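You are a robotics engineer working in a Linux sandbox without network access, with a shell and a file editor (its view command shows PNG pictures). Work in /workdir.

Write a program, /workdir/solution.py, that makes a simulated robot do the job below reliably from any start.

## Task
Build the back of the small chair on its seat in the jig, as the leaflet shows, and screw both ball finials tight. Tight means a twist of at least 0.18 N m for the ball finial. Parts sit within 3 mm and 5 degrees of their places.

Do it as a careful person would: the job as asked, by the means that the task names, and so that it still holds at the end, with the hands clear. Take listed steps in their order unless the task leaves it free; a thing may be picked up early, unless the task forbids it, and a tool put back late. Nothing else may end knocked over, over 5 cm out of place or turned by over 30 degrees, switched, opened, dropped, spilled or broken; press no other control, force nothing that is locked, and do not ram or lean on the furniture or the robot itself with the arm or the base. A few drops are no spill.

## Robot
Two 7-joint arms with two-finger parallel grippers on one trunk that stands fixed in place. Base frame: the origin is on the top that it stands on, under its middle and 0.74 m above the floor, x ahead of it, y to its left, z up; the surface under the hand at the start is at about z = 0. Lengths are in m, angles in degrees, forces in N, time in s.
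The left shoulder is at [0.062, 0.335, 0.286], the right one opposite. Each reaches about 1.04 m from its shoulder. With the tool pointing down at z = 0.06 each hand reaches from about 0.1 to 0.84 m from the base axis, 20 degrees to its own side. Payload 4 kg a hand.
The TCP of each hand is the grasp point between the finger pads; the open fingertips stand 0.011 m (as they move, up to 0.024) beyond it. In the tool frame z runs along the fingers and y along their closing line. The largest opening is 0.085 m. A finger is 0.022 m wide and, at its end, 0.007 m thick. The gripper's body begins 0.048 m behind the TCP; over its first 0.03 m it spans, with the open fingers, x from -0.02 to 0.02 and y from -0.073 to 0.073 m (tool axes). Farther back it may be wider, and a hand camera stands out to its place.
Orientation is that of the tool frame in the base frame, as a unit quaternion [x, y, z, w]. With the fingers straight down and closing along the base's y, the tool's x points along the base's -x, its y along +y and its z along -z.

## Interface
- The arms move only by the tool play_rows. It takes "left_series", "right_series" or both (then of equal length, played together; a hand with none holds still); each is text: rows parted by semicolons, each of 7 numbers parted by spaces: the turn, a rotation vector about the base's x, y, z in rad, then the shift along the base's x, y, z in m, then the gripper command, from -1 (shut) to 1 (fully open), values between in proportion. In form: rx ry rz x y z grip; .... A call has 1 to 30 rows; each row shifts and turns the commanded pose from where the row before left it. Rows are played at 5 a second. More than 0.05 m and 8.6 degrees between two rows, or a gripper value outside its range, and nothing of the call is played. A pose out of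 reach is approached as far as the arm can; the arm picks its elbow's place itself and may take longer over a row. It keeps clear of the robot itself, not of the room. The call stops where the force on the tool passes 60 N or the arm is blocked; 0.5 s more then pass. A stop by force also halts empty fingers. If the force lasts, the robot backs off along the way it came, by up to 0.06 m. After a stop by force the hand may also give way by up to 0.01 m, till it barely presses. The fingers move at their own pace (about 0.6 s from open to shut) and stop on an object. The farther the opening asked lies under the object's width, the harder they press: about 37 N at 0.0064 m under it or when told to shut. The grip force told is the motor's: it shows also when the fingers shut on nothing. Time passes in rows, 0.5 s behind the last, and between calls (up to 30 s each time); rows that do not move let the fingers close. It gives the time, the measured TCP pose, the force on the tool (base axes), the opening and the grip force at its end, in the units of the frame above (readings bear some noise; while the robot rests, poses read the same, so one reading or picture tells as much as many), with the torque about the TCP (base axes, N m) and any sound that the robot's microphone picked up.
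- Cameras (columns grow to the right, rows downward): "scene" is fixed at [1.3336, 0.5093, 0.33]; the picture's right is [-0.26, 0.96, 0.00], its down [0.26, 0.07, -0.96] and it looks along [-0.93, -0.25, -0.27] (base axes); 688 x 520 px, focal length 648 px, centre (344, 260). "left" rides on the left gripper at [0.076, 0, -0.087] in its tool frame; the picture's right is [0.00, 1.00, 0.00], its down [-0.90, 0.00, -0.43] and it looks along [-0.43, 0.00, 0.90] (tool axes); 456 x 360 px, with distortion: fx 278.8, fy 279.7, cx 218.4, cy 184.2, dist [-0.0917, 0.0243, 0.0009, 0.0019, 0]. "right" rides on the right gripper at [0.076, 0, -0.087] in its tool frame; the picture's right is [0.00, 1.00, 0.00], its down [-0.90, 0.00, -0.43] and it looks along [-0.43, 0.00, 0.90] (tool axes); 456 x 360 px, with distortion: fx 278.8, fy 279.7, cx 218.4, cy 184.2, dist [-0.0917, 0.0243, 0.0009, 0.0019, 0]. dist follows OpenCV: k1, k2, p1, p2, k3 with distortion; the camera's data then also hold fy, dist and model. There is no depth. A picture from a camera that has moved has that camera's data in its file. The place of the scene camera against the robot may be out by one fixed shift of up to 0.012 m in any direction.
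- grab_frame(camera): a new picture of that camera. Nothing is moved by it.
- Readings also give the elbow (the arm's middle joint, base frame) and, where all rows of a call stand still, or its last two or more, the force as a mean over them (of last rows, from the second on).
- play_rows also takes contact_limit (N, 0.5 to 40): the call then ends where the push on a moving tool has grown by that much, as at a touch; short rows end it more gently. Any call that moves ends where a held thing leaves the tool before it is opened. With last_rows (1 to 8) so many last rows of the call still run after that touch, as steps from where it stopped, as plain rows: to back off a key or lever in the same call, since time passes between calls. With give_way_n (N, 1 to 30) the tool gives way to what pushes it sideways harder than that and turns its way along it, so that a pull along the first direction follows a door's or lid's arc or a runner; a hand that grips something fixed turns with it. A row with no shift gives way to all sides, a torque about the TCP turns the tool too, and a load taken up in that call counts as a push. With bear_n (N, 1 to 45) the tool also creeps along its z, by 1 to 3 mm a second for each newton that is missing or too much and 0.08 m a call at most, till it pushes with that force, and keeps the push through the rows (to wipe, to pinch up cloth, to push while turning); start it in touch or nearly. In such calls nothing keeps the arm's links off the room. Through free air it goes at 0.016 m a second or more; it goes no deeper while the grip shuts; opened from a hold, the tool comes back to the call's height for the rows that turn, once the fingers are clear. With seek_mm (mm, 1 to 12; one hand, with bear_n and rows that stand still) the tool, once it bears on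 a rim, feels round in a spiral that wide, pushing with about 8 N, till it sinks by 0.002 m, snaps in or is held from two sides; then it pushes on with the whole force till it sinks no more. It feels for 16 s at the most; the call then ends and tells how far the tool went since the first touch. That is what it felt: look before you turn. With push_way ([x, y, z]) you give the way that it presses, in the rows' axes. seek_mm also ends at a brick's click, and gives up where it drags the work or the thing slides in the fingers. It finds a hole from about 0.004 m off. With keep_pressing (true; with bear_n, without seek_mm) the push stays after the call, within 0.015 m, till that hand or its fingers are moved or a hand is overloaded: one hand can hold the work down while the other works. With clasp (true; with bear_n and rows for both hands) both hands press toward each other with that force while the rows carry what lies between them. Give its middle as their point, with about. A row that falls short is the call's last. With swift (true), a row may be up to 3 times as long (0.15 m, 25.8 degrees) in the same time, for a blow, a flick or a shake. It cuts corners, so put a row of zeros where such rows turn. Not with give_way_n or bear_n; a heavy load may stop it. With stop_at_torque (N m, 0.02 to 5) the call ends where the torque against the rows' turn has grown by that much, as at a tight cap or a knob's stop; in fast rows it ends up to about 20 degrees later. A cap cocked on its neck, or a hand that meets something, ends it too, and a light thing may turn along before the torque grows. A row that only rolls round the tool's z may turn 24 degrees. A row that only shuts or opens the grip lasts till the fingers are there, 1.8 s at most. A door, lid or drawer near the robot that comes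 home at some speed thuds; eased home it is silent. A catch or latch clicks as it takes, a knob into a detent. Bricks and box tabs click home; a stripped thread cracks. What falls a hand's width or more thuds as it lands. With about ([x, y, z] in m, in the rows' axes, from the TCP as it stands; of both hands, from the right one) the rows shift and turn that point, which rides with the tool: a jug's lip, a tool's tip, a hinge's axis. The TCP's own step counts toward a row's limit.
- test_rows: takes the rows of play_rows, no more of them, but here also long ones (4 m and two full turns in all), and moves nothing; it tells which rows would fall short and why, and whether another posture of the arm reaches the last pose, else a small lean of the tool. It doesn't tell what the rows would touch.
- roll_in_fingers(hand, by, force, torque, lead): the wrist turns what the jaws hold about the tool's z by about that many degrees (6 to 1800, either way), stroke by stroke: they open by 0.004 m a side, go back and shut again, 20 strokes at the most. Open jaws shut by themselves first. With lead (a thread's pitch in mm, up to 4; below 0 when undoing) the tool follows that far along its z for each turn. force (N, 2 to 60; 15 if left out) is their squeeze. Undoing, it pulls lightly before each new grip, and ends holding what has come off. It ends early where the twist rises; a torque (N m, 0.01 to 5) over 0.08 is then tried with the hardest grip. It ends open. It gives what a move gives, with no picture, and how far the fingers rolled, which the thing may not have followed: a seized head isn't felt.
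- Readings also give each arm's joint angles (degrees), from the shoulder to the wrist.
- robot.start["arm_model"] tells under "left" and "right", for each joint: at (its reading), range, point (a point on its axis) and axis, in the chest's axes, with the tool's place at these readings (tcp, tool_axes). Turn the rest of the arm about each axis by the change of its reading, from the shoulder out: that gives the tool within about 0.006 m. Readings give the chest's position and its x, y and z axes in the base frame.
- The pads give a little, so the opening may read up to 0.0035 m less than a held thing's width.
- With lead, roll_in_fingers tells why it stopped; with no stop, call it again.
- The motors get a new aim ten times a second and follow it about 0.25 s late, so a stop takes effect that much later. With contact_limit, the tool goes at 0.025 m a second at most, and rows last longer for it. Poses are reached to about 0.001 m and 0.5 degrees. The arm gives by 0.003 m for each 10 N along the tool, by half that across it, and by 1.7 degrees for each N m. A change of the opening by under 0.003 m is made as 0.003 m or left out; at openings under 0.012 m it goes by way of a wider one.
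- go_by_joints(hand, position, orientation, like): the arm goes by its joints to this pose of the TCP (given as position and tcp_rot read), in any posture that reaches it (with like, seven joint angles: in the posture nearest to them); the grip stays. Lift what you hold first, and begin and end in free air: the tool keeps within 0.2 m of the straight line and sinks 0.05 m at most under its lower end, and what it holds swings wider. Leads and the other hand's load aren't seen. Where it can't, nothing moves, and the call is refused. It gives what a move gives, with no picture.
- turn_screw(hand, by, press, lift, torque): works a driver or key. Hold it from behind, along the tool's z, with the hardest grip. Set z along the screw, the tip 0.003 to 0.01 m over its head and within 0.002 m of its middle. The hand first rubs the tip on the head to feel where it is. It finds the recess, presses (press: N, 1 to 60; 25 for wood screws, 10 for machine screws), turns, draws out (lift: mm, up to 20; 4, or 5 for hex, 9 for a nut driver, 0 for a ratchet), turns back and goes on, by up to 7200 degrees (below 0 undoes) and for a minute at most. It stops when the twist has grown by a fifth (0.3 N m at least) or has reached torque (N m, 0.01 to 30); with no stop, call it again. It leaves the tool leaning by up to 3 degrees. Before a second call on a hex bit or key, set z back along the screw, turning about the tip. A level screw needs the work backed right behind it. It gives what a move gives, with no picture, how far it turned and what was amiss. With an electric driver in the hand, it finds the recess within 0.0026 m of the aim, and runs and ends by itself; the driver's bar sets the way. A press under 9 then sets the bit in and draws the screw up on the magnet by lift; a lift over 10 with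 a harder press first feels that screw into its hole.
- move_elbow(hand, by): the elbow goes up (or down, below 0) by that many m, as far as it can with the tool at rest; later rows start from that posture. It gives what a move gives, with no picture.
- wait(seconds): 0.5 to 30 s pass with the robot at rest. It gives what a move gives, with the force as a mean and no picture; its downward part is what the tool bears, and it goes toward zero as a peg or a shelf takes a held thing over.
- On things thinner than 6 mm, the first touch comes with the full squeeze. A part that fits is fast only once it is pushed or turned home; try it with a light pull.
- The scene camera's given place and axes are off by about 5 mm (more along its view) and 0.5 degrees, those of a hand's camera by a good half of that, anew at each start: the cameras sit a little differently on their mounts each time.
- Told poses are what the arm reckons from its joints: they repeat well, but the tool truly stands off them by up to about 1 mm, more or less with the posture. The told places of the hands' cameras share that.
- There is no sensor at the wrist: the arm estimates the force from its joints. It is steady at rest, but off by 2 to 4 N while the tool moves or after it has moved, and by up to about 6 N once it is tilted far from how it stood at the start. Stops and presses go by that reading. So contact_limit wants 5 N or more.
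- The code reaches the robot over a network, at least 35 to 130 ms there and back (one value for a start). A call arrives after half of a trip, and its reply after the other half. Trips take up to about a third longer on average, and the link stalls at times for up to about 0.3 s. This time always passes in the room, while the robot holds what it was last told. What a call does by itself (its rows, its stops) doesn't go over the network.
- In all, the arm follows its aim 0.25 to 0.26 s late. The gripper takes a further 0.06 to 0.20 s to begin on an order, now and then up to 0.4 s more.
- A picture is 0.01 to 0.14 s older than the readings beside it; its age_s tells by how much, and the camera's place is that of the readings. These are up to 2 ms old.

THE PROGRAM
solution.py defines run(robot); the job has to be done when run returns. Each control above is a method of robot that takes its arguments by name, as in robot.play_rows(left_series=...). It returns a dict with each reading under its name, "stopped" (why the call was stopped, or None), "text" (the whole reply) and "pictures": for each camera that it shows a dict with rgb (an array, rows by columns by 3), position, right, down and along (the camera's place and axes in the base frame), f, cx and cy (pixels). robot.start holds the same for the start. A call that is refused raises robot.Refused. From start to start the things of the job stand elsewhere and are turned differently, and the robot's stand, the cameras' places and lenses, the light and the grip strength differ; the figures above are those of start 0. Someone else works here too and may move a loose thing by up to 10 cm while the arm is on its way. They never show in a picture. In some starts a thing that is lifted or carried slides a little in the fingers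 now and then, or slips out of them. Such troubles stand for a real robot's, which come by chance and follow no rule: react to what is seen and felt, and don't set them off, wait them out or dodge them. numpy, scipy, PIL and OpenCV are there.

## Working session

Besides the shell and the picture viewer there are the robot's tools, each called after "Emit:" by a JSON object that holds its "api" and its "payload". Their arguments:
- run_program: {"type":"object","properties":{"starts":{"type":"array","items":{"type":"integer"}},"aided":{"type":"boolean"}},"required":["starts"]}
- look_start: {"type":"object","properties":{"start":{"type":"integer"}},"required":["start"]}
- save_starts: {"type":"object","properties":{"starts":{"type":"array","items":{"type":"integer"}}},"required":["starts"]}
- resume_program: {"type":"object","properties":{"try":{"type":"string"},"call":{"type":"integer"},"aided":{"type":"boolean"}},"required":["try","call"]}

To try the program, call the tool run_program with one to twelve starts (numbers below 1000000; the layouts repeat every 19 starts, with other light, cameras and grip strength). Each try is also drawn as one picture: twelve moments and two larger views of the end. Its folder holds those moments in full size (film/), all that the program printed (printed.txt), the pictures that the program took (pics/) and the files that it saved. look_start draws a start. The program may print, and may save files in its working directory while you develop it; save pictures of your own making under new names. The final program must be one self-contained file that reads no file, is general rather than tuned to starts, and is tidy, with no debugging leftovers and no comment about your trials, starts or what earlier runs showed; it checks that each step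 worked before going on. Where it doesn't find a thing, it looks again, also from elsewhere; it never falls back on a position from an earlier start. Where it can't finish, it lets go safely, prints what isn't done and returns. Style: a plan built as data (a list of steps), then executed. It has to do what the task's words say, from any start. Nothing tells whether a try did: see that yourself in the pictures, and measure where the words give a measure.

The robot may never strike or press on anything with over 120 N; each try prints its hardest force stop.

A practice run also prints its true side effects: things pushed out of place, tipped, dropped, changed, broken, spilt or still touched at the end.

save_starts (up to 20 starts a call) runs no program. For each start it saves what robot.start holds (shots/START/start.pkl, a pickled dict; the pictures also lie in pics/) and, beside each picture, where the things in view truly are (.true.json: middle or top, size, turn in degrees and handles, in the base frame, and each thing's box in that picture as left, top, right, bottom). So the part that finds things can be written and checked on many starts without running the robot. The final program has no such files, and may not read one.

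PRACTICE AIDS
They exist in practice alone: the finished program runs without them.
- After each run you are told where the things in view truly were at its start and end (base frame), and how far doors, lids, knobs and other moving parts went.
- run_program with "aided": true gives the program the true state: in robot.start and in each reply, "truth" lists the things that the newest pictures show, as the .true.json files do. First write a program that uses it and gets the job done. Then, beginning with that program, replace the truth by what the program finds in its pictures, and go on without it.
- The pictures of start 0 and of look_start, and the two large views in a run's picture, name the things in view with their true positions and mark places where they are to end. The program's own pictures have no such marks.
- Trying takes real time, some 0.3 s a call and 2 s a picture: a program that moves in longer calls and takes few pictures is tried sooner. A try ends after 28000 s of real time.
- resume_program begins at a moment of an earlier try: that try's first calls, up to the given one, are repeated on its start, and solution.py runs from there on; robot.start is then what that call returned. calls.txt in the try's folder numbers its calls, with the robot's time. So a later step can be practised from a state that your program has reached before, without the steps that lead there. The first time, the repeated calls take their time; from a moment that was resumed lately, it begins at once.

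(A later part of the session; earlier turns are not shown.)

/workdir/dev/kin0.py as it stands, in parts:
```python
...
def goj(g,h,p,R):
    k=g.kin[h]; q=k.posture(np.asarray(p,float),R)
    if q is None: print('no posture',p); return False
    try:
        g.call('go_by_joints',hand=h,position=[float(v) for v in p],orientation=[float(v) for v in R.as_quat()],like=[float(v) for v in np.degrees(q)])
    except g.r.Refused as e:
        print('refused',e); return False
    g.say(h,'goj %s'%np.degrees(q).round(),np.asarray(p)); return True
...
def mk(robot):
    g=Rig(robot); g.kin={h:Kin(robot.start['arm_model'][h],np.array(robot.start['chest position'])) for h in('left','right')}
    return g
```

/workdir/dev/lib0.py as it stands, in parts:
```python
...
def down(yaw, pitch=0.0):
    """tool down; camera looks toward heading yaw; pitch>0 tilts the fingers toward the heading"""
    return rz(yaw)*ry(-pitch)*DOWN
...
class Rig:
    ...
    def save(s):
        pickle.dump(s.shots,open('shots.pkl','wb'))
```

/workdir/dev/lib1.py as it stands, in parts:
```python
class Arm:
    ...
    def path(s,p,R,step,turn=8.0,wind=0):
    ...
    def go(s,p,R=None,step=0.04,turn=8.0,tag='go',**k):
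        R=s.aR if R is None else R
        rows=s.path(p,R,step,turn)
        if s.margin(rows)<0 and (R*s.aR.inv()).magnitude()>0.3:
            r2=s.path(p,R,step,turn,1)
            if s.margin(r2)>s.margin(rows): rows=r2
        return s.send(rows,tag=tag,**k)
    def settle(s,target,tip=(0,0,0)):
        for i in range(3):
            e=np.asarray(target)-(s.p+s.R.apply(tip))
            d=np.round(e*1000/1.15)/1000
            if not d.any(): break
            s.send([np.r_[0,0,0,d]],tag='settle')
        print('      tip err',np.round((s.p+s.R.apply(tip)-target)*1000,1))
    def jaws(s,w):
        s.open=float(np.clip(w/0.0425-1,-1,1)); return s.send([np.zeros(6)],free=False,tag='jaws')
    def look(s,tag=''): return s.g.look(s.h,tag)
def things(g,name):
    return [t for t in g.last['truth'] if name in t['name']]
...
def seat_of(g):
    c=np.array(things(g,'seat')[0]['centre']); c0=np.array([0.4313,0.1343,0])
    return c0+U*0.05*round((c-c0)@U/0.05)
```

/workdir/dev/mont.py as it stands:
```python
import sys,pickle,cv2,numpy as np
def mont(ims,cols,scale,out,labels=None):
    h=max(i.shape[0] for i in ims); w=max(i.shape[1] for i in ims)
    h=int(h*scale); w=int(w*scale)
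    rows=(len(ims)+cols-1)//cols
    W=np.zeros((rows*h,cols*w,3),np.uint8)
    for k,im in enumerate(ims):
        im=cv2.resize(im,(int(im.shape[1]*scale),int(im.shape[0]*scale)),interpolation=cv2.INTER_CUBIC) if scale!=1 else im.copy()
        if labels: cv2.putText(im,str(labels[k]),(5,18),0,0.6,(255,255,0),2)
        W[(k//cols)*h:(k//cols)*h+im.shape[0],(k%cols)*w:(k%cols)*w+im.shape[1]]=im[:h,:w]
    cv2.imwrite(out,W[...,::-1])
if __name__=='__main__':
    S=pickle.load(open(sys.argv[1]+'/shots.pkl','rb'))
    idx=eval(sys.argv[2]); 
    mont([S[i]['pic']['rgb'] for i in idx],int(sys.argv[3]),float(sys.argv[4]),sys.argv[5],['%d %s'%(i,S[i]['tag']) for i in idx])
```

Emit:
{"api": "resume_program", "payload": {"try": "010_start0", "call": 193, "aided": true}}

```text
start 0: the program ran to its end; ended at 508 s after 37 calls; force stops 0; side effects: none; picture: runs/012_start0/film.png
truly, at the start (base frame, m): chair post middle [0.12, -0.049, 0.123], turned 45.0 degrees; chair post middle [0.17, 0.0, 0.123], turned 45.0 degrees; lower back rail middle [0.611, 0.271, 0.01], turned -44.0 degrees; turned spindle middle [0.144, -0.117, 0.084], turned 45.0 degrees; turned spindle middle [0.175, -0.086, 0.084], turned 45.0 degrees; turned spindle middle [0.206, -0.055, 0.084], turned 45.0 degrees; turned spindle middle [0.238, -0.024, 0.084], turned 45.0 degrees; vase splat middle [0.24, -0.12, 0.084], turned 45.0 degrees; arched crest rail middle [0.699, 0.371, 0.023], turned -67.0 degrees; ball finial middle [0.853, 0.418, 0.013], turned -98.0 degrees; ball finial middle [0.391, 0.351, 0.013], turned 32.0 degrees; leaflet middle [0.41, 0.599, 0.133], turned 39.0 degrees; small chair seat middle [0.431, 0.134, 0.025], turned 45.0 degrees
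truly, at the end (base frame, m): chair post middle [0.276, 0.113, 0.136], turned 45.0 degrees; chair post middle [0.453, 0.29, 0.136], turned 43.0 degrees; lower back rail middle [0.364, 0.202, 0.081], turned -135.0 degrees; turned spindle middle [0.302, 0.14, 0.151], turned 45.0 degrees; turned spindle middle [0.327, 0.165, 0.151], turned 45.0 degrees; turned spindle middle [0.401, 0.238, 0.151], turned 45.0 degrees; turned spindle middle [0.427, 0.264, 0.151], turned 45.0 degrees; vase splat middle [0.364, 0.202, 0.151], turned 45.0 degrees; arched crest rail middle [0.364, 0.202, 0.235], turned -135.0 degrees; ball finial middle [0.453, 0.29, 0.261], turned 112.0 degrees; ball finial middle [0.391, 0.351, 0.013], turned 32.0 degrees; small chair seat middle [0.431, 0.134, 0.025], turned 45.0 degrees; leaflet middle [0.41, 0.599, 0.133], turned 39.0 degrees
open tool yaw -117.4 T [-0.03, -0.12, -0.07] finial 139.0 [0.242, 0.28] post 43.0 []
shut tool yaw -117.4 T [-0.05, -0.09, -0.08] finial 139.0 [0.242, 0.28] post 44.0 []
[-34.7, 21.3, -54.7, 95.7, 17.9, 72.0, 93.7]
on tool yaw -121.7 T [-0.18, 0.03, 0.19] finial 136.0 [0.242, 0.28] post 43.0 []
on tool yaw -126.5 T [-0.15, 0.05, 0.13] finial 132.0 [0.242, 0.28] post 42.0 []
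on tool yaw -131.4 T [0.14, 0.03, 0.24] finial 128.0 [0.242, 0.28] post 42.0 []
on tool yaw -136.0 T [-0.24, 0.0, 0.28] finial 124.0 [0.242, 0.28] post 42.0 []
on tool yaw -140.8 T [0.07, 0.09, 0.22] finial 120.0 [0.242, 0.28] post 42.0 []
on tool yaw -145.6 T [0.14, 0.09, 0.26] finial 116.0 [0.242, 0.28] post 42.0 []
on tool yaw -150.5 T [0.03, 0.16, 0.2] finial 115.0 [0.242, 0.28] post 42.0 []
on tool yaw -155.4 T [-0.19, -0.04, 0.2] finial 115.0 [0.242, 0.28] post 43.0 []
on tool yaw -160.2 T [-0.09, -0.09, 0.19] finial 115.0 [0.242, 0.28] post 43.0 []
on tool yaw -165.1 T [-0.11, -0.09, 0.11] finial 115.0 [0.242, 0.28] post 43.0 []
on tool yaw -169.9 T [0.09, -0.03, 0.25] finial 114.0 [0.242, 0.28] post 43.0 []
on tool yaw -174.3 T [0.06, 0.1, 0.23] finial 113.0 [0.242, 0.28] post 42.0 []
on tool yaw -179.2 T [0.07, 0.23, 0.23] finial 112.0 [0.242, 0.28] post 42.0 []
on tool yaw 175.9 T [0.14, 0.19, 0.18] finial 111.0 [0.242, 0.28] post 43.0 []
on tool yaw 170.9 T [0.08, -0.01, 0.04] finial 111.0 [0.242, 0.28] post 43.0 []
on tool yaw 166.1 T [-0.06, -0.19, 0.08] finial 111.0 [0.242, 0.28] post 43.0 []
```

```bash
cd /workdir; python3 - <<'E'
import pickle
for r in ('003','004','005','006','007'):
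    try:
        S=pickle.load(open(f'runs/{r}_start0/shots.pkl','rb')); print(r,[(i,s['cam'][0],s['tag']) for i,s in enumerate(S)])
    except Exception as e: print(r,e)
E
python3 dev/mont.py runs/007_start0 "[0,1,2,3,4,6,8,11,12,13,14,15]" 4 1 /tmp/m.png
```

```text
003 [(0, 'l', 'leaf'), (1, 'l', 'leaf'), (2, 'l', 'leaf'), (3, 'l', 'rail'), (4, 'l', 'crest'), (5, 'l', 'fin'), (6, 'r', 'rack'), (7, 'r', 'rack'), (8, 'r', 'rack'), (9, 'r', 'seat'), (10, 's', '')]
004 [(0, 'l', 'leaf'), (1, 'l', 'leaf'), (2, 'l', 'leaf'), (3, 'l', 'rail'), (4, 'l', 'rail'), (5, 'l', 'crest'), (6, 'l', 'fin'), (7, 'l', 'fin'), (8, 'l', 'seat'), (9, 'l', 'seat'), (10, 'r', 'rack'), (11, 'r', 'rack'), (12, 'r', 'rack'), (13, 'r', 'rack'), (14, 'r', 'rack'), (15, 's', '')]
005 [(0, 'l', 'above'), (1, 'l', 'around'), (2, 'l', 'held'), (3, 'l', 'lifted'), (4, 'l', 'over'), (5, 's', ''), (6, 'l', 'in'), (7, 'l', 'out')]
006 [Errno 2] No such file or directory: 'runs/006_start0/shots.pkl'
007 [(0, 'l', 'over post'), (1, 'l', 'over post'), (2, 'l', 'above lower'), (3, 'l', 'held'), (4, 'l', 'over'), (5, 's', ''), (6, 'l', 'in'), (7, 's', ''), (8, 'l', 'over spindle'), (9, 'l', 'over spindle'), (10, 'l', 'over spindle'), (11, 'l', 'over spindle'), (12, 'l', 'over splat'), (13, 'l', 'above crest'), (14, 'l', 'held'), (15, 'l', 'over'), (16, 's', ''), (17, 'l', 'in'), (18, 's', '')]
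```

View /tmp/m.png

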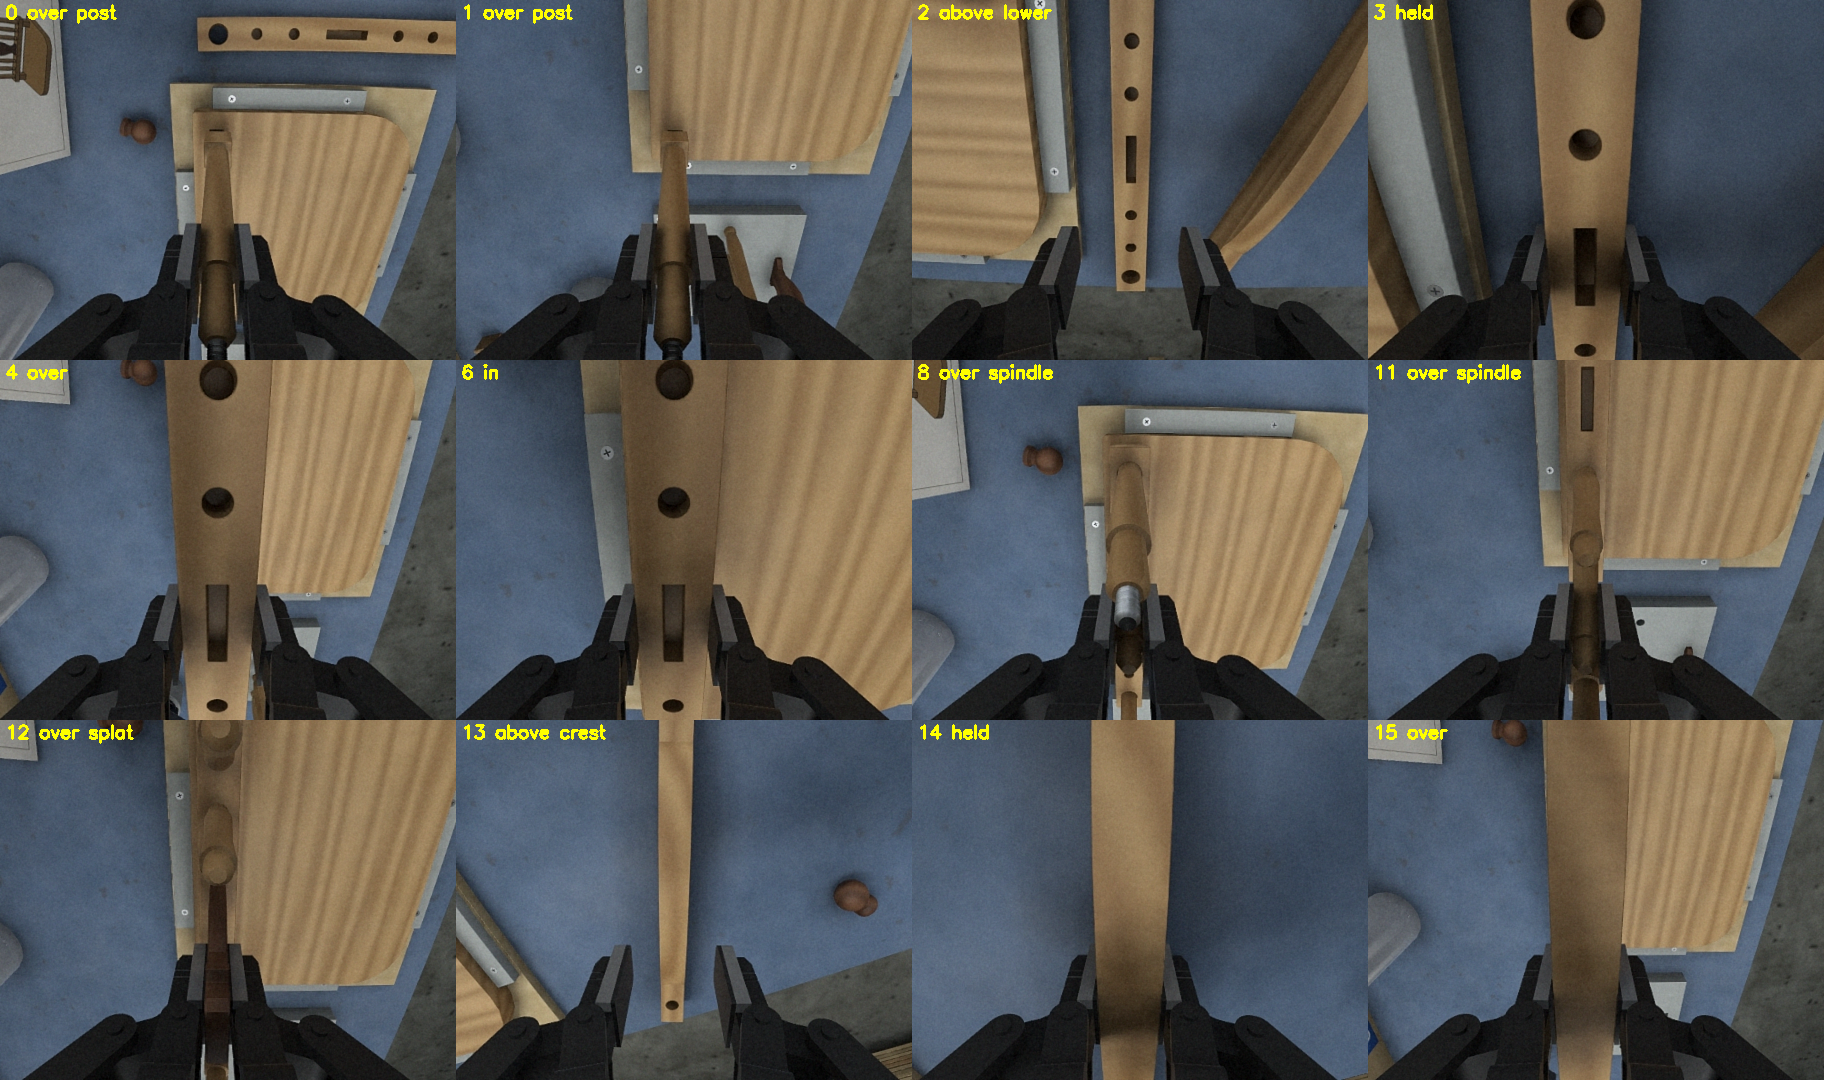

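```bash
cd /workdir; ls shots/5/pics; python3 - <<'E'
import cv2,numpy as np
ims=[]
for s in (5,17,11,12):
    ims.append(cv2.imread(f'shots/{s}/pics/000_scene.png'))
cv2.imwrite('/tmp/m.png',np.vstack([np.hstack(ims[:2]),np.hstack(ims[2:])]))
E
```

```text
000_left.json
000_left.png
000_left.true.json
000_right.json
000_right.png
000_right.true.json
000_scene.json
000_scene.png
000_scene.true.json
```

View /tmp/m.png

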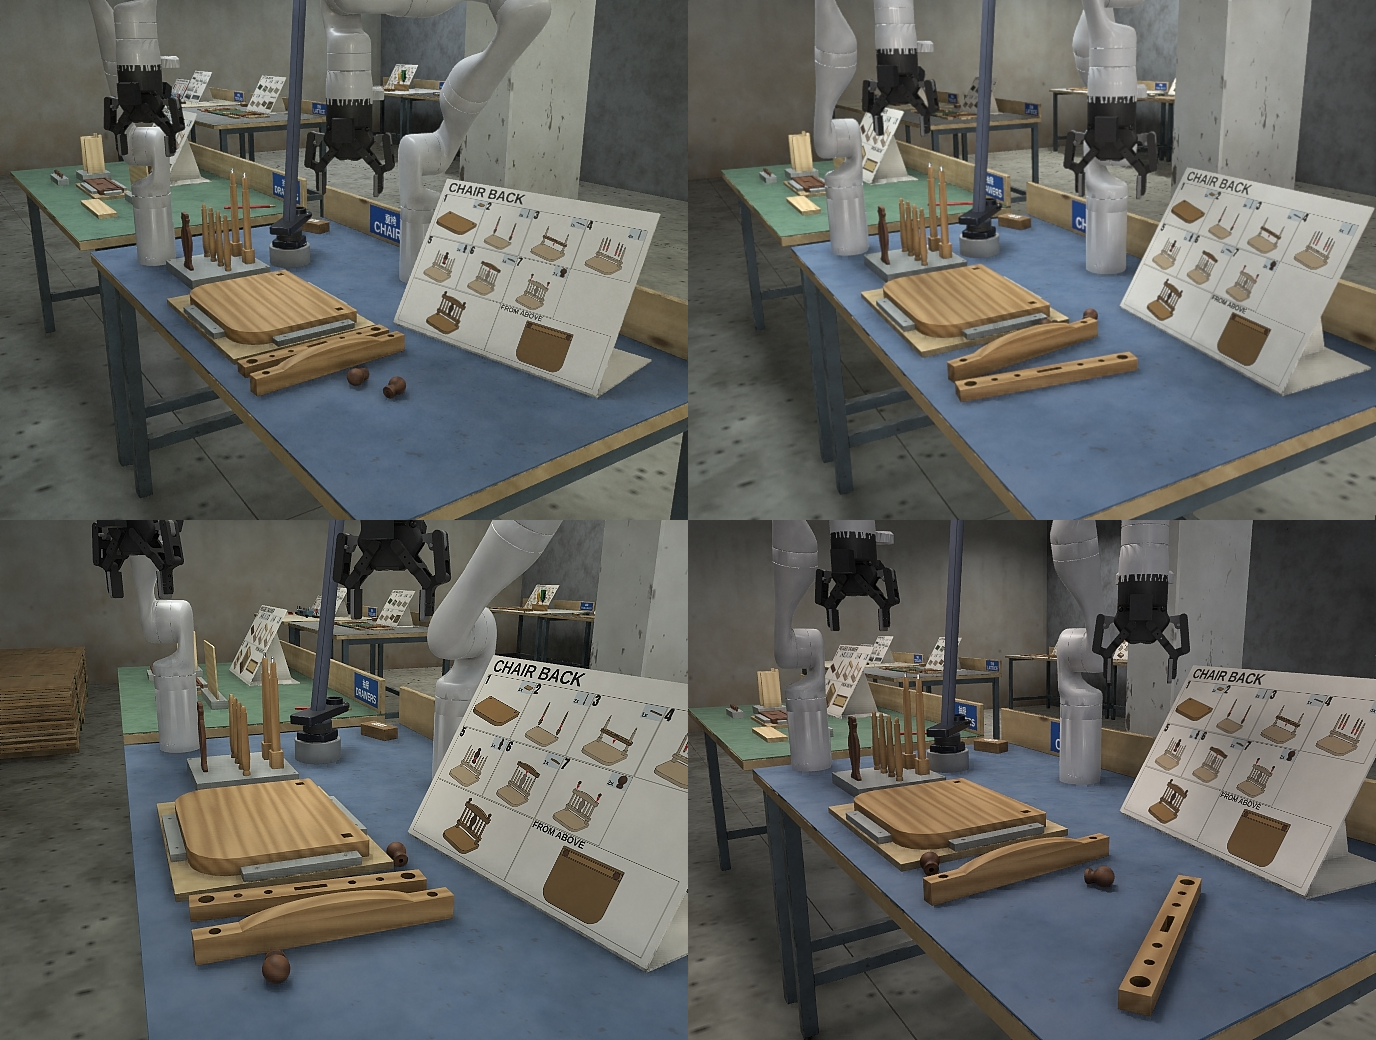

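```bash
cd /workdir; cat > /tmp/t.py <<'E'
import sys; sys.path.insert(0,'dev')
from geo import *
def ray(pic,u,v):
    d=np.array(pic['along'])+(u-pic['cx'])/pic['f']*np.array(pic['right'])+(v-pic['cy'])/pic['f']*np.array(pic['down']); return np.array(pic['position']),d/np.linalg.norm(d)
P={s:pickle.load(open(f'shots/{s}/start.pkl','rb'))['pictures']['scene'] for s in (5,17,11,12)}
for s,(u,v) in {5:(288,257),17:(980-688,257),11:(318,758-520),12:(947-688,765-520)}.items():
    o,d=ray(P[s],u,v); print(s,o,o+d*(-o[2]/d[2]))
for s,(u,v) in {5:(299,0),17:(991-688,0),11:(338,0),12:(964-688,0)}.items():
    o,d=ray(P[s],u,v); print(s,[o+d*((x-o[0])/d[0]) for x in (-0.05,0,0.05)])
E
python3 /tmp/t.py
cat > dev/e8.py <<'E'
def run(robot):
    g=mk(robot); A=Arm(g,'left'); B=Arm(g,'right')
    SEAT=seat_of(g)
    def S(u,v,z): return SEAT+u*U+v*V+[0,0,z]
    B.go(B.p+[0,0,0.05]); B.go([0.4,-0.45,0.36],down(-80))
    A.go([0.42,0.3,0.35],down(-60))
    R=down(-135)
    A.go([0.3,0.0,0.35],R)
    A.look('rack')
    for name,(u,v,z) in dict(post2=(-0.28,0.09,0.2),post1=(-0.35,0.09,0.2),sp=(-0.381,0.025,0.14),splat=(-0.315,-0.045,0.135)).items():
        p=S(u,v,0.35); d=p-A.ap
        o=robot.test_rows(left_series='0 0 0 %f %f %f 1; 0 0 0 0 0 %f 1'%(*d,z-0.35))
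        print(name,p,o['text'])
    A.go(S(-0.35,0.09,0.35)); g.look('scene'); print(g.last['left_elbow'])
    A.go(S(-0.381,0.025,0.35)); g.look('scene'); print(g.last['left_elbow'])
    A.go(S(-0.381,0.025,0.28),contact_limit=10); g.look('scene'); print(g.last['left_elbow'])
    Rb=down(170,80)
    goj(g,'right',np.array([0.55,-0.25,0.35]),Rb); B.look('side')
    g.save()
E
cat dev/lib0.py dev/kin0.py dev/lib1.py dev/e8.py > solution.py
```

```text
5 [1.6217 0.5219 0.5367] [-0.0992 -0.0429  0.    ]
17 [1.6355 0.6039 0.5031] [-0.0499 -0.0287  0.    ]
11 [1.2055 0.6519 0.3888] [-0.0135 -0.0165  0.    ]
12 [1.4327 0.4992 0.3349] [-0.0201 -0.0055  0.    ]
5 [array([-0.05  ,  0.0144,  0.6343]), array([0.    , 0.0296, 0.6314]), array([0.05  , 0.0448, 0.6284])]
17 [array([-0.05  ,  0.0122,  0.6311]), array([0.    , 0.0298, 0.6273]), array([0.05  , 0.0473, 0.6235])]
11 [array([-0.05  ,  0.0161,  0.4917]), array([0.    , 0.0414, 0.4876]), array([0.05  , 0.0667, 0.4835])]
12 [array([-0.05  ,  0.0443,  0.5705]), array([0.    , 0.0597, 0.5625]), array([0.05  , 0.075 , 0.5546])]
```

Emit:
{"api": "run_program", "payload": {"starts": [5], "aided": true}}

```text
start 5: the program ran to its end; ended at 24 s after 17 calls; force stops 0; side effects: none; picture: runs/013_start5/film.png
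truly, at the start (base frame, m): chair post middle [0.049, -0.12, 0.123], turned 45.0 degrees; chair post middle [0.099, -0.071, 0.123], turned 45.0 degrees; lower back rail middle [0.514, 0.211, 0.01], turned 136.0 degrees; turned spindle middle [0.074, -0.188, 0.084], turned 45.0 degrees; turned spindle middle [0.105, -0.157, 0.084], turned 45.0 degrees; turned spindle middle [0.136, -0.126, 0.084], turned 45.0 degrees; turned spindle middle [0.167, -0.095, 0.084], turned 45.0 degrees; vase splat middle [0.17, -0.191, 0.084], turned 45.0 degrees; arched crest rail middle [0.566, 0.251, 0.023], turned 139.0 degrees; ball finial middle [0.63, 0.368, 0.013], turned -116.0 degrees; ball finial middle [0.606, 0.303, 0.013], turned 65.0 degrees; small chair seat middle [0.361, 0.064, 0.025], turned 45.0 degrees; leaflet middle [0.38, 0.546, 0.133], turned 57.0 degrees
truly, at the end (base frame, m): chair post middle [0.049, -0.12, 0.123], turned 45.0 degrees; chair post middle [0.099, -0.071, 0.123], turned 45.0 degrees; lower back rail middle [0.514, 0.211, 0.01], turned 136.0 degrees; turned spindle middle [0.074, -0.188, 0.084], turned 45.0 degrees; turned spindle middle [0.105, -0.157, 0.084], turned 45.0 degrees; turned spindle middle [0.136, -0.126, 0.084], turned 45.0 degrees; turned spindle middle [0.167, -0.095, 0.084], turned 45.0 degrees; vase splat middle [0.17, -0.191, 0.084], turned 45.0 degrees; arched crest rail middle [0.566, 0.251, 0.023], turned 139.0 degrees; ball finial middle [0.63, 0.368, 0.013], turned -116.0 degrees; ball finial middle [0.606, 0.303, 0.013], turned 65.0 degrees
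go         1.0 p [ 0.4426 -0.1238  0.3893] e [ 0.1 -0.4  0.6] [ 0.1 -0.1  0.1] F [0.3, 0.3, -1.3] [-0.09, -0.09, -0.08] w 0.0852 [ 10  19 -28  71   9  92 144]  
go         4.5 p [ 0.3996 -0.4493  0.3599] e [-0.4  0.7 -0.1] [ 0.2 -0.1  0.1] F [0.2, -0.1, -1.1] [-0.05, -0.1, 0.02] w 0.0852 [-22   6  -2  90   0  84 120]  
go         13.3 p [0.419  0.2987 0.35  ] e [-1.  -1.3  0. ] [-0.1 -0.1  0.3] F [1.5, 0.1, -0.7] [0.05, 0.23, -0.11] w 0.0852 [ -19    8  -27   91    4   82 -129]  
go         16.0 p [0.2989 0.0001 0.3499] e [-1.1  0.1 -0.1] [ 0.1 -0.1  0.3] F [-0.1, 1.6, 0.1] [-0.28, 0.23, 0.06] w 0.0852 [  18   20  -52   82   16   86 -115]  
post2 [ 0.099  -0.0708  0.35  ] every row is in reach
post1 [ 0.0495 -0.1203  0.35  ] every row is in reach
sp [ 0.0735 -0.1881  0.35  ] every row is in reach
splat [ 0.1697 -0.191   0.35  ] every row is in reach
go         18.7 p [ 0.0492 -0.1204  0.3501] e [-0.3 -0.1  0.1] [ 0.  -0.1  0.4] F [-0.3, -0.3, -2.1] [-0.03, 0.03, -0.05] w 0.0852 [  60   27  -53   74   21   89 -155]  
[0.161, 0.1729, 0.6631]
go         19.8 p [ 0.073  -0.1883  0.3489] e [-0.5 -0.2 -1.1] [ 0.3 -0.   0.3] F [-0.1, -1.5, -2.1] [0.15, 0.23, -0.03] w 0.0852 [  66   36  -48   59   26   95 -151]  
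[0.165, 0.11, 0.6289]
go         23.2 p [ 0.0734 -0.1877  0.2798] e [-0.1  0.4 -0.2] [ 0.  -0.1  0.4] F [-0.4, 0.1, -0.4] [-0.03, 0.18, -0.02] w 0.0852 [  64   38  -48   70   27   84 -154]  
[0.1789, 0.1061, 0.6222]
no posture [ 0.55 -0.25  0.35]
```

```bash
cd /workdir; python3 dev/mont.py runs/013_start5 "[0,1,2,3]" 2 1 /tmp/m.png
```

```text
(no output)
```

View /tmp/m.png

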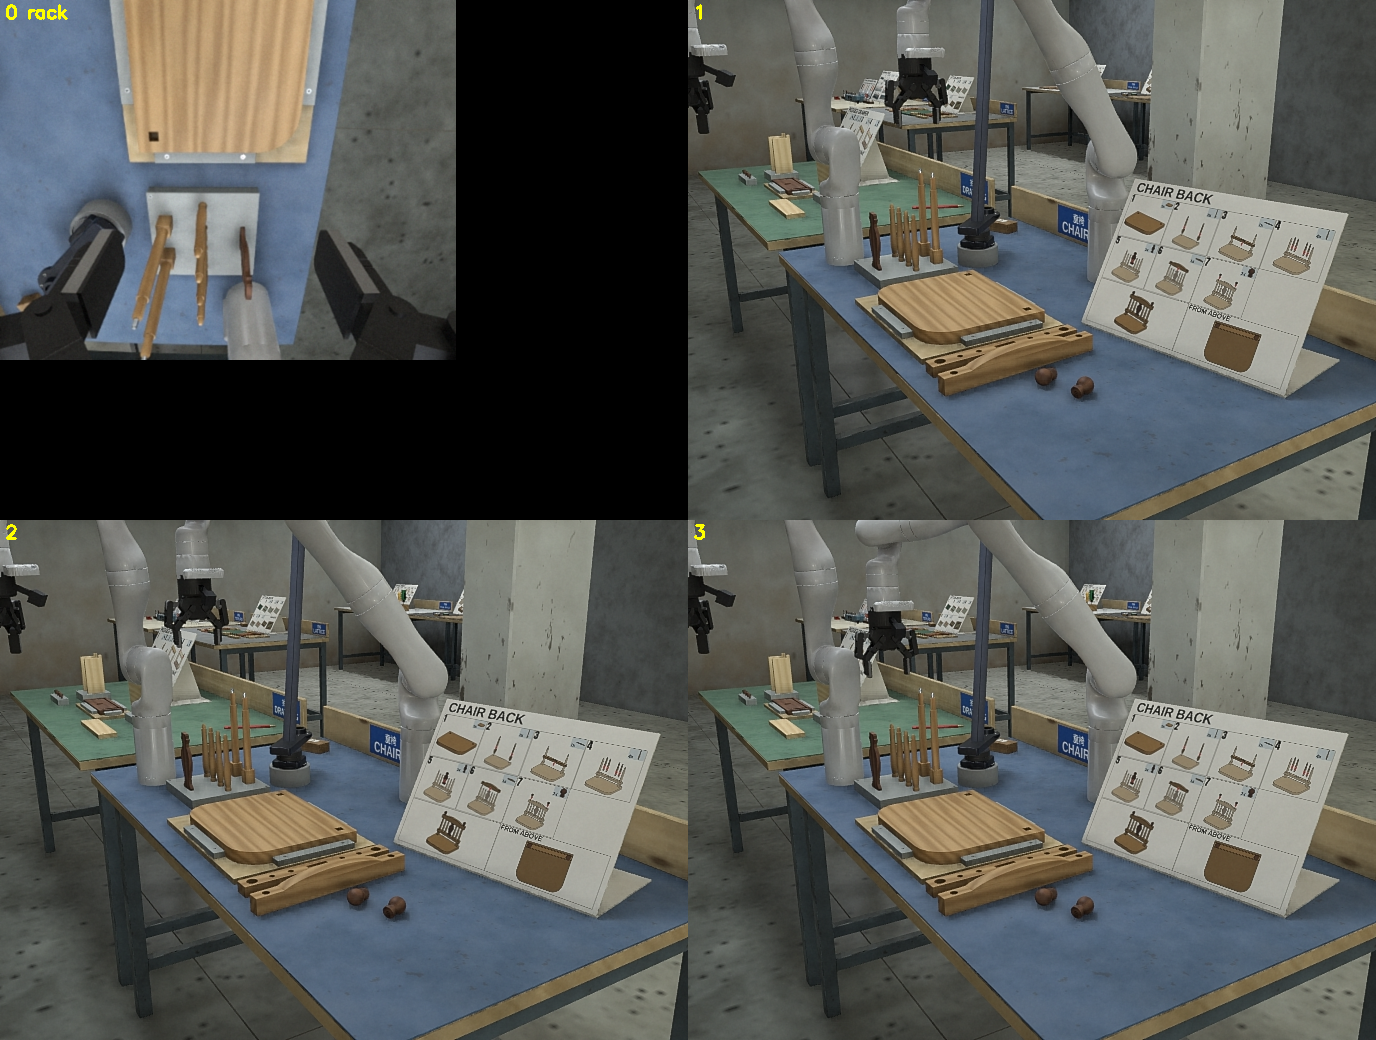

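```bash
cd /workdir; cat > dev/e9.py <<'E'
import builtins
def run(robot):
    g=mk(robot); A=Arm(g,'left'); B=Arm(g,'right')
    log=[]; st=dict(tag='',held=None,ref=None,prev=None)
    real=builtins.print
    lines=[]
    globals()['print']=lambda *a: lines.append(' '.join(str(x) for x in a))
    call0=g.call
    def key(T):
        seen=set(); out=[]
        for t in T:
            k=(t['name'],tuple(t['centre']))
            if k not in seen: seen.add(k); out.append(t)
        return out
    def call(name,**k):
        o=call0(name,**k)
        T=key(o.get('truth') or [])
        log.append(dict(tag=st['tag'],t=o['t'],p=A.p,R=A.R.as_quat(),w=o.get('left_width'),truth=T,stopped=o['stopped'],held=st['held'],text=o['text'][-200:]))
        return o
    g.call=call
    SEAT=seat_of(g)
    def S(u,v,z): return SEAT+u*U+v*V+[0,0,z]
    def near(name,p): return min(things(g,name),key=lambda t:np.linalg.norm(np.array(t['centre'])-p))
    R=down(-135)
    B.go(B.p+[0,0,0.05]); B.go([0.4,-0.45,0.36],down(-80))
    A.go([0.42,0.3,0.35],down(-60))
    def peg(src,dst,zg,foot,depth,name,high):
        A.open=-0.1; st['tag']=name+' approach'
        A.go(np.r_[src[:2],max(A.p[2],0.33)],R)
        A.go(np.r_[src[:2],zg],R,step=0.03,contact_limit=15); A.settle(np.r_[src[:2],zg])
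        A.jaws(0); st['held']=name; st['tag']=name+' lift'
        tip=A.R.inv().apply(np.r_[src[:2],foot]-A.p)
        A.go(A.ap+[0,0,0.025],step=0.006)
        A.go(np.r_[A.ap[:2],zg-foot+high],step=0.03); st['tag']=name+' carry'
        A.go(dst+[0,0,zg-foot]+[0,0,high-dst[2]],step=0.03); st['tag']=name+' lower'
        A.go(dst+[0,0,zg-foot+0.008],step=0.02); A.settle(dst+[0,0,0.008],tip); st['tag']=name+' insert'
        A.go(A.ap-[0,0,0.008+depth+0.004],step=0.003,contact_limit=10,free=False,tag='insert')
        st['held']=None
        A.jaws(0.035)
        A.go(np.r_[A.ap[:2],0.33],step=0.03)
    def rail(name,zg,zend,w):
        st['tag']=name+' approach'
        A.open=(w+0.016)/0.0425-1
        for z in (0.33,0.15,0.08):
          for k in range(2):
            t=things(g,name)[0]; c=np.array(t['centre']); yaw=t['yaw']%180+180
            Rr=down(yaw)
            if np.linalg.norm(A.p-np.r_[c[:2],z])>0.004: A.go(np.r_[c[:2],z],Rr)
        A.go(np.r_[c[:2],zg],step=0.02,contact_limit=10); A.settle(np.r_[c[:2],zg]); A.jaws(0); st['held']=name; st['tag']=name+' lift'
        tip=A.R.inv().apply(np.r_[c[:2],0]-A.p)
        A.go(A.ap+[0,0,0.02],step=0.01); A.go(np.r_[c[:2],0.28+zg],step=0.03); st['tag']=name+' carry'
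        A.go(S(0,0.095,0.28+zg),R,step=0.03,turn=6); st['tag']=name+' lower'
        A.go(S(0,0.095,0.26+zg),R,step=0.02); A.settle(S(0,0.095,0.26),tip); st['tag']=name+' insert'
        for z in (0.235,0.21,0.17,0.12,0.063):
            z=max(z,zend-0.004)
            o=A.go(np.r_[A.ap[:2],z+zg],step=0.005,contact_limit=10,free=False,tag='insert')
            if o['stopped'] or z<zend: break
        st['held']=None
        A.jaws(w+0.016)
        A.go(np.r_[A.ap[:2],0.33],step=0.03)
    try:
        peg(S(-0.28,0.09,0),S(0.125,0.095,0.037),0.2,0.006,0.018,'post',0.06)
        peg(S(-0.35,0.09,0),S(-0.125,0.095,0.037),0.2,0.006,0.018,'post',0.06)
        rail('lower',0.024,0.067,0.03)
        for us,ud in ((-0.249,0.088),(-0.293,0.052),(-0.337,-0.052),(-0.381,-0.088)):
            peg(S(us,0.025,0),S(ud,0.095,0.087),0.14,0.012,0.012,'spindle',0.26)
        peg(S(-0.315,-0.045,0),S(0,0.095,0.087),0.135,0.012,0.012,'splat',0.26)
        rail('crest',0.036,0.207,0.022)
    except Exception as e: real('ERR',e)
    pickle.dump(log,open('log.pkl','wb')); open('lines.txt','w').write('\n'.join(lines))
E
cat dev/lib0.py dev/kin0.py dev/lib1.py dev/e9.py > solution.py
```

```text
(no output)
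```

Emit:
{"api": "run_program", "payload": {"starts": [1,2,3,5,7,8,10,13], "aided": true}}

```text
start 1: the program ran to its end; ended at 271 s after 128 calls; force stops 0; side effects: none; picture: runs/014_start1/film.png
truly, at the start (base frame, m): chair post middle [0.12, -0.05, 0.123], turned 45.0 degrees; chair post middle [0.17, 0.0, 0.123], turned 45.0 degrees; lower back rail middle [0.599, 0.276, 0.01], turned 137.0 degrees; turned spindle middle [0.144, -0.117, 0.084], turned 45.0 degrees; turned spindle middle [0.175, -0.086, 0.084], turned 45.0 degrees; turned spindle middle [0.206, -0.055, 0.084], turned 45.0 degrees; turned spindle middle [0.238, -0.024, 0.084], turned 45.0 degrees; vase splat middle [0.24, -0.12, 0.084], turned 45.0 degrees; arched crest rail middle [0.649, 0.338, 0.023], turned 129.0 degrees; ball finial middle [0.812, 0.437, 0.013], turned 10.0 degrees; ball finial middle [0.624, 0.458, 0.013], turned 114.0 degrees; small chair seat middle [0.431, 0.134, 0.025], turned 45.0 degrees; leaflet middle [0.324, 0.582, 0.133], turned 45.0 degrees
truly, at the end (base frame, m): chair post middle [0.276, 0.113, 0.136], turned 45.0 degrees; chair post middle [0.453, 0.29, 0.136], turned 45.0 degrees; lower back rail middle [0.646, 0.319, 0.015], turned 126.0 degrees; turned spindle middle [0.303, 0.138, 0.109], turned 44.0 degrees; turned spindle middle [0.369, 0.097, 0.045], turned 31.0 degrees; turned spindle middle [0.402, 0.239, 0.109], turned 17.0 degrees; turned spindle middle [0.39, 0.355, 0.013], turned 21.0 degrees; vase splat middle [0.364, 0.201, 0.109], turned 45.0 degrees; arched crest rail middle [0.364, 0.201, 0.235], turned 45.0 degrees; ball finial middle [0.812, 0.437, 0.013], turned 10.0 degrees; ball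 finial middle [0.641, 0.468, 0.013], turned 144.0 degrees; small chair seat middle [0.431, 0.134, 0.025], turned 45.0 degrees

start 2: the program ran to its end; ended at 292 s after 138 calls; force stops 0; side effects: none; picture: runs/014_start2/film.png
truly, at the start (base frame, m): chair post middle [0.12, -0.05, 0.123], turned 45.0 degrees; chair post middle [0.17, 0.0, 0.123], turned 45.0 degrees; lower back rail middle [0.609, 0.279, 0.01], turned 137.0 degrees; turned spindle middle [0.144, -0.117, 0.084], turned 45.0 degrees; turned spindle middle [0.175, -0.086, 0.084], turned 45.0 degrees; turned spindle middle [0.206, -0.055, 0.084], turned 45.0 degrees; turned spindle middle [0.238, -0.024, 0.084], turned 45.0 degrees; vase splat middle [0.24, -0.12, 0.084], turned 45.0 degrees; arched crest rail middle [0.63, 0.374, 0.023], turned -38.0 degrees; ball finial middle [0.719, 0.418, 0.013], turned 37.0 degrees; ball finial middle [0.664, 0.483, 0.013], turned -148.0 degrees; small chair seat middle [0.431, 0.134, 0.025], turned 45.0 degrees; leaflet middle [0.414, 0.607, 0.133], turned 55.0 degrees
truly, at the end (base frame, m): chair post middle [0.276, 0.113, 0.136], turned 45.0 degrees; chair post middle [0.453, 0.29, 0.136], turned 45.0 degrees; lower back rail middle [0.364, 0.201, 0.081], turned 45.0 degrees; turned spindle middle [0.302, 0.139, 0.151], turned 45.0 degrees; turned spindle middle [0.327, 0.165, 0.151], turned 45.0 degrees; turned spindle middle [0.401, 0.238, 0.151], turned 45.0 degrees; turned spindle middle [0.427, 0.263, 0.151], turned 45.0 degrees; vase splat middle [0.364, 0.201, 0.151], turned 45.0 degrees; arched crest rail middle [0.365, 0.201, 0.235], turned -135.0 degrees; ball finial middle [0.719, 0.418, 0.013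], turned 37.0 degrees; ball finial middle [0.664, 0.483, 0.013], turned -148.0 degrees; small chair seat middle [0.431, 0.134, 0.025], turned 45.0 degrees

start 3: the program ran to its end; ended at 279 s after 132 calls; force stops 0; side effects: none; picture: runs/014_start3/film.png
truly, at the start (base frame, m): chair post middle [0.12, -0.05, 0.123], turned 45.0 degrees; chair post middle [0.17, 0.0, 0.123], turned 45.0 degrees; lower back rail middle [0.601, 0.3, 0.01], turned 132.0 degrees; turned spindle middle [0.144, -0.117, 0.084], turned 45.0 degrees; turned spindle middle [0.175, -0.086, 0.084], turned 45.0 degrees; turned spindle middle [0.206, -0.055, 0.084], turned 45.0 degrees; turned spindle middle [0.238, -0.024, 0.084], turned 45.0 degrees; vase splat middle [0.24, -0.12, 0.084], turned 45.0 degrees; arched crest rail middle [0.664, 0.336, 0.023], turned 139.0 degrees; ball finial middle [0.64, 0.457, 0.013], turned 57.0 degrees; ball finial middle [0.829, 0.41, 0.013], turned -98.0 degrees; leaflet middle [0.39, 0.497, 0.133], turned 48.0 degrees; small chair seat middle [0.431, 0.134, 0.025], turned 45.0 degrees
truly, at the end (base frame, m): chair post middle [0.276, 0.113, 0.136], turned 45.0 degrees; chair post middle [0.452, 0.29, 0.136], turned 45.0 degrees; lower back rail middle [0.364, 0.202, 0.081], turned 45.0 degrees; turned spindle middle [0.302, 0.14, 0.151], turned 45.0 degrees; turned spindle middle [0.327, 0.165, 0.151], turned 34.0 degrees; turned spindle middle [0.401, 0.239, 0.151], turned 36.0 degrees; turned spindle middle [0.426, 0.264, 0.151], turned 45.0 degrees; vase splat middle [0.364, 0.202, 0.151], turned 45.0 degrees; arched crest rail middle [0.364, 0.201, 0.235], turned 45.0 degrees; ball finial middle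 [0.64, 0.457, 0.013], turned 57.0 degrees; ball finial middle [0.829, 0.41, 0.013], turned -98.0 degrees; small chair seat middle [0.431, 0.134, 0.025], turned 45.0 degrees; leaflet middle [0.39, 0.497, 0.133], turned 48.0 degrees

start 5: the program ran to its end; ended at 271 s after 136 calls; force stops 0; side effects: none; picture: runs/014_start5/film.png
truly, at the start (base frame, m): chair post middle [0.049, -0.12, 0.123], turned 45.0 degrees; chair post middle [0.099, -0.071, 0.123], turned 45.0 degrees; lower back rail middle [0.514, 0.211, 0.01], turned 136.0 degrees; turned spindle middle [0.074, -0.188, 0.084], turned 45.0 degrees; turned spindle middle [0.105, -0.157, 0.084], turned 45.0 degrees; turned spindle middle [0.136, -0.126, 0.084], turned 45.0 degrees; turned spindle middle [0.167, -0.095, 0.084], turned 45.0 degrees; vase splat middle [0.17, -0.191, 0.084], turned 45.0 degrees; arched crest rail middle [0.566, 0.251, 0.023], turned 139.0 degrees; ball finial middle [0.63, 0.368, 0.013], turned -116.0 degrees; ball finial middle [0.606, 0.303, 0.013], turned 65.0 degrees; small chair seat middle [0.361, 0.064, 0.025], turned 45.0 degrees; leaflet middle [0.38, 0.546, 0.133], turned 57.0 degrees
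truly, at the end (base frame, m): chair post middle [0.205, 0.042, 0.136], turned 45.0 degrees; chair post middle [0.382, 0.219, 0.136], turned 45.0 degrees; lower back rail middle [0.294, 0.131, 0.081], turned 45.0 degrees; turned spindle middle [0.232, 0.068, 0.151], turned 45.0 degrees; turned spindle middle [0.257, 0.094, 0.151], turned 45.0 degrees; turned spindle middle [0.331, 0.167, 0.151], turned 45.0 degrees; turned spindle middle [0.356, 0.193, 0.151], turned 45.0 degrees; vase splat middle [0.294, 0.13, 0.151], turned 45.0 degrees; arched crest rail middle [0.294, 0.131, 0.235], turned 45.0 degrees; ball finial middle [0.63, 0.368, 0.013], turned -116.0 degrees; ball finial middle [0.606, 0.303, 0.013], turned 65.0 degrees; small chair seat middle [0.361, 0.064, 0.025], turned 45.0 degrees

start 7: the program ran to its end; ended at 287 s after 139 calls; force stops 0; side effects: none; picture: runs/014_start7/film.png
truly, at the start (base frame, m): chair post middle [0.049, -0.12, 0.123], turned 45.0 degrees; chair post middle [0.099, -0.071, 0.123], turned 45.0 degrees; lower back rail middle [0.533, 0.238, 0.01], turned 128.0 degrees; turned spindle middle [0.074, -0.188, 0.084], turned 45.0 degrees; turned spindle middle [0.105, -0.157, 0.084], turned 45.0 degrees; turned spindle middle [0.136, -0.126, 0.084], turned 45.0 degrees; turned spindle middle [0.167, -0.095, 0.084], turned 45.0 degrees; vase splat middle [0.17, -0.191, 0.084], turned 45.0 degrees; arched crest rail middle [0.576, 0.285, 0.023], turned 136.0 degrees; ball finial middle [0.57, 0.454, 0.013], turned 56.0 degrees; ball finial middle [0.612, 0.391, 0.013], turned -113.0 degrees; small chair seat middle [0.361, 0.064, 0.025], turned 45.0 degrees; leaflet middle [0.424, 0.539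, 0.133], turned 46.0 degrees
truly, at the end (base frame, m): chair post middle [0.205, 0.042, 0.136], turned 45.0 degrees; chair post middle [0.382, 0.219, 0.136], turned 45.0 degrees; lower back rail middle [0.294, 0.131, 0.081], turned 45.0 degrees; turned spindle middle [0.232, 0.069, 0.151], turned 45.0 degrees; turned spindle middle [0.257, 0.094, 0.151], turned 45.0 degrees; turned spindle middle [0.331, 0.168, 0.151], turned 45.0 degrees; turned spindle middle [0.356, 0.193, 0.151], turned 45.0 degrees; vase splat middle [0.294, 0.131, 0.151], turned 45.0 degrees; arched crest rail middle [0.294, 0.131, 0.235], turned 45.0 degrees; ball finial middle [0.57, 0.454, 0.013], turned 56.0 degrees; ball finial middle [0.612, 0.391, 0.013], turned -113.0 degrees; small chair seat middle [0.361, 0.064, 0.025], turned 45.0 degrees

start 8: the program ran to its end; ended at 273 s after 134 calls; force stops 0; side effects: none; picture: runs/014_start8/film.png
truly, at the start (base frame, m): chair post middle [0.12, -0.049, 0.123], turned 45.0 degrees; chair post middle [0.17, 0.0, 0.123], turned 45.0 degrees; lower back rail middle [0.625, 0.277, 0.01], turned -32.0 degrees; turned spindle middle [0.144, -0.117, 0.084], turned 45.0 degrees; turned spindle middle [0.175, -0.086, 0.084], turned 45.0 degrees; turned spindle middle [0.206, -0.055, 0.084], turned 45.0 degrees; turned spindle middle [0.238, -0.024, 0.084], turned 45.0 degrees; vase splat middle [0.24, -0.12, 0.084], turned 45.0 degrees; arched crest rail middle [0.646, 0.397, 0.023], turned 131.0 degrees; ball finial middle [0.644, 0.518, 0.013], turned -59.0 degrees; ball finial middle [0.776, 0.441, 0.013], turned -72.0 degrees; leaflet middle [0.362, 0.521, 0.133], turned 44.0 degrees; small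 chair seat middle [0.431, 0.134, 0.025], turned 45.0 degrees
truly, at the end (base frame, m): chair post middle [0.276, 0.113, 0.136], turned 45.0 degrees; chair post middle [0.453, 0.29, 0.136], turned 45.0 degrees; lower back rail middle [0.364, 0.201, 0.081], turned -135.0 degrees; turned spindle middle [0.302, 0.139, 0.151], turned 45.0 degrees; turned spindle middle [0.328, 0.164, 0.151], turned 45.0 degrees; turned spindle middle [0.401, 0.238, 0.151], turned 45.0 degrees; turned spindle middle [0.427, 0.263, 0.151], turned 45.0 degrees; vase splat middle [0.364, 0.201, 0.151], turned 45.0 degrees; arched crest rail middle [0.364, 0.202, 0.235], turned 45.0 degrees; ball finial middle [0.644, 0.518, 0.013], turned -59.0 degrees; ball finial middle [0.776, 0.441, 0.013], turned -72.0 degrees; small chair seat middle [0.431, 0.134, 0.025], turned 45.0 degrees; leaflet middle [0.362, 0.521, 0.133], turned 44.0 degrees

start 10: the program ran to its end; ended at 266 s after 136 calls; force stops 0; side effects: none; picture: runs/014_start10/film.png
truly, at the start (base frame, m): chair post middle [0.049, -0.12, 0.123], turned 45.0 degrees; chair post middle [0.099, -0.071, 0.123], turned 45.0 degrees; lower back rail middle [0.525, 0.217, 0.01], turned 137.0 degrees; turned spindle middle [0.073, -0.188, 0.084], turned 45.0 degrees; turned spindle middle [0.105, -0.157, 0.084], turned 45.0 degrees; turned spindle middle [0.136, -0.126, 0.084], turned 45.0 degrees; turned spindle middle [0.167, -0.095, 0.084], turned 45.0 degrees; vase splat middle [0.17, -0.191, 0.084], turned 45.0 degrees; arched crest rail middle [0.565, 0.277, 0.023], turned 142.0 degrees; ball finial middle [0.545, 0.404, 0.013], turned 65.0 degrees; ball finial middle [0.615, 0.438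, 0.013], turned -121.0 degrees; leaflet middle [0.352, 0.52, 0.133], turned 29.0 degrees; small chair seat middle [0.361, 0.064, 0.025], turned 45.0 degrees
truly, at the end (base frame, m): chair post middle [0.205, 0.042, 0.136], turned 45.0 degrees; chair post middle [0.382, 0.219, 0.136], turned 45.0 degrees; lower back rail middle [0.511, 0.207, 0.01], turned 139.0 degrees; turned spindle middle [0.231, 0.068, 0.109], turned 45.0 degrees; turned spindle middle [0.256, 0.094, 0.109], turned 44.0 degrees; turned spindle middle [0.329, 0.167, 0.109], turned 44.0 degrees; turned spindle middle [0.356, 0.193, 0.109], turned 40.0 degrees; vase splat middle [0.293, 0.131, 0.109], turned 45.0 degrees; arched crest rail middle [0.293, 0.13, 0.235], turned 45.0 degrees; ball finial middle [0.545, 0.404, 0.013], turned 65.0 degrees; ball finial middle [0.615, 0.438, 0.013], turned -121.0 degrees; small chair seat middle [0.361, 0.064, 0.025], turned 45.0 degrees

start 13: the program ran to its end; ended at 264 s after 129 calls; force stops 0; side effects: none; picture: runs/014_start13/film.png
truly, at the start (base frame, m): chair post middle [0.12, -0.05, 0.123], turned 45.0 degrees; chair post middle [0.17, 0.0, 0.123], turned 45.0 degrees; lower back rail middle [0.581, 0.314, 0.01], turned 128.0 degrees; turned spindle middle [0.144, -0.117, 0.084], turned 45.0 degrees; turned spindle middle [0.175, -0.086, 0.084], turned 45.0 degrees; turned spindle middle [0.206, -0.055, 0.084], turned 45.0 degrees; turned spindle middle [0.238, -0.024, 0.084], turned 45.0 degrees; vase splat middle [0.24, -0.12, 0.084], turned 45.0 degrees; arched crest rail middle [0.635, 0.361, 0.023], turned 136.0 degrees; ball finial middle [0.702, 0.386, 0.013], turned 75.0 degrees; ball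 finial middle [0.651, 0.433, 0.013], turned 155.0 degrees; leaflet middle [0.407, 0.591, 0.133], turned 54.0 degrees; small chair seat middle [0.431, 0.134, 0.025], turned 45.0 degrees
truly, at the end (base frame, m): chair post middle [0.276, 0.113, 0.136], turned 45.0 degrees; chair post middle [0.453, 0.29, 0.136], turned 45.0 degrees; lower back rail middle [0.364, 0.201, 0.081], turned 45.0 degrees; turned spindle middle [0.302, 0.139, 0.151], turned 45.0 degrees; turned spindle middle [0.328, 0.164, 0.151], turned 45.0 degrees; turned spindle middle [0.401, 0.238, 0.151], turned 45.0 degrees; turned spindle middle [0.426, 0.264, 0.151], turned 45.0 degrees; vase splat middle [0.364, 0.201, 0.151], turned 45.0 degrees; arched crest rail middle [0.365, 0.202, 0.235], turned 45.0 degrees; ball finial middle [0.702, 0.386, 0.013], turned 75.0 degrees; ball finial middle [0.651, 0.433, 0.013], turned 155.0 degrees; small chair seat middle [0.431, 0.134, 0.025], turned 45.0 degrees
```

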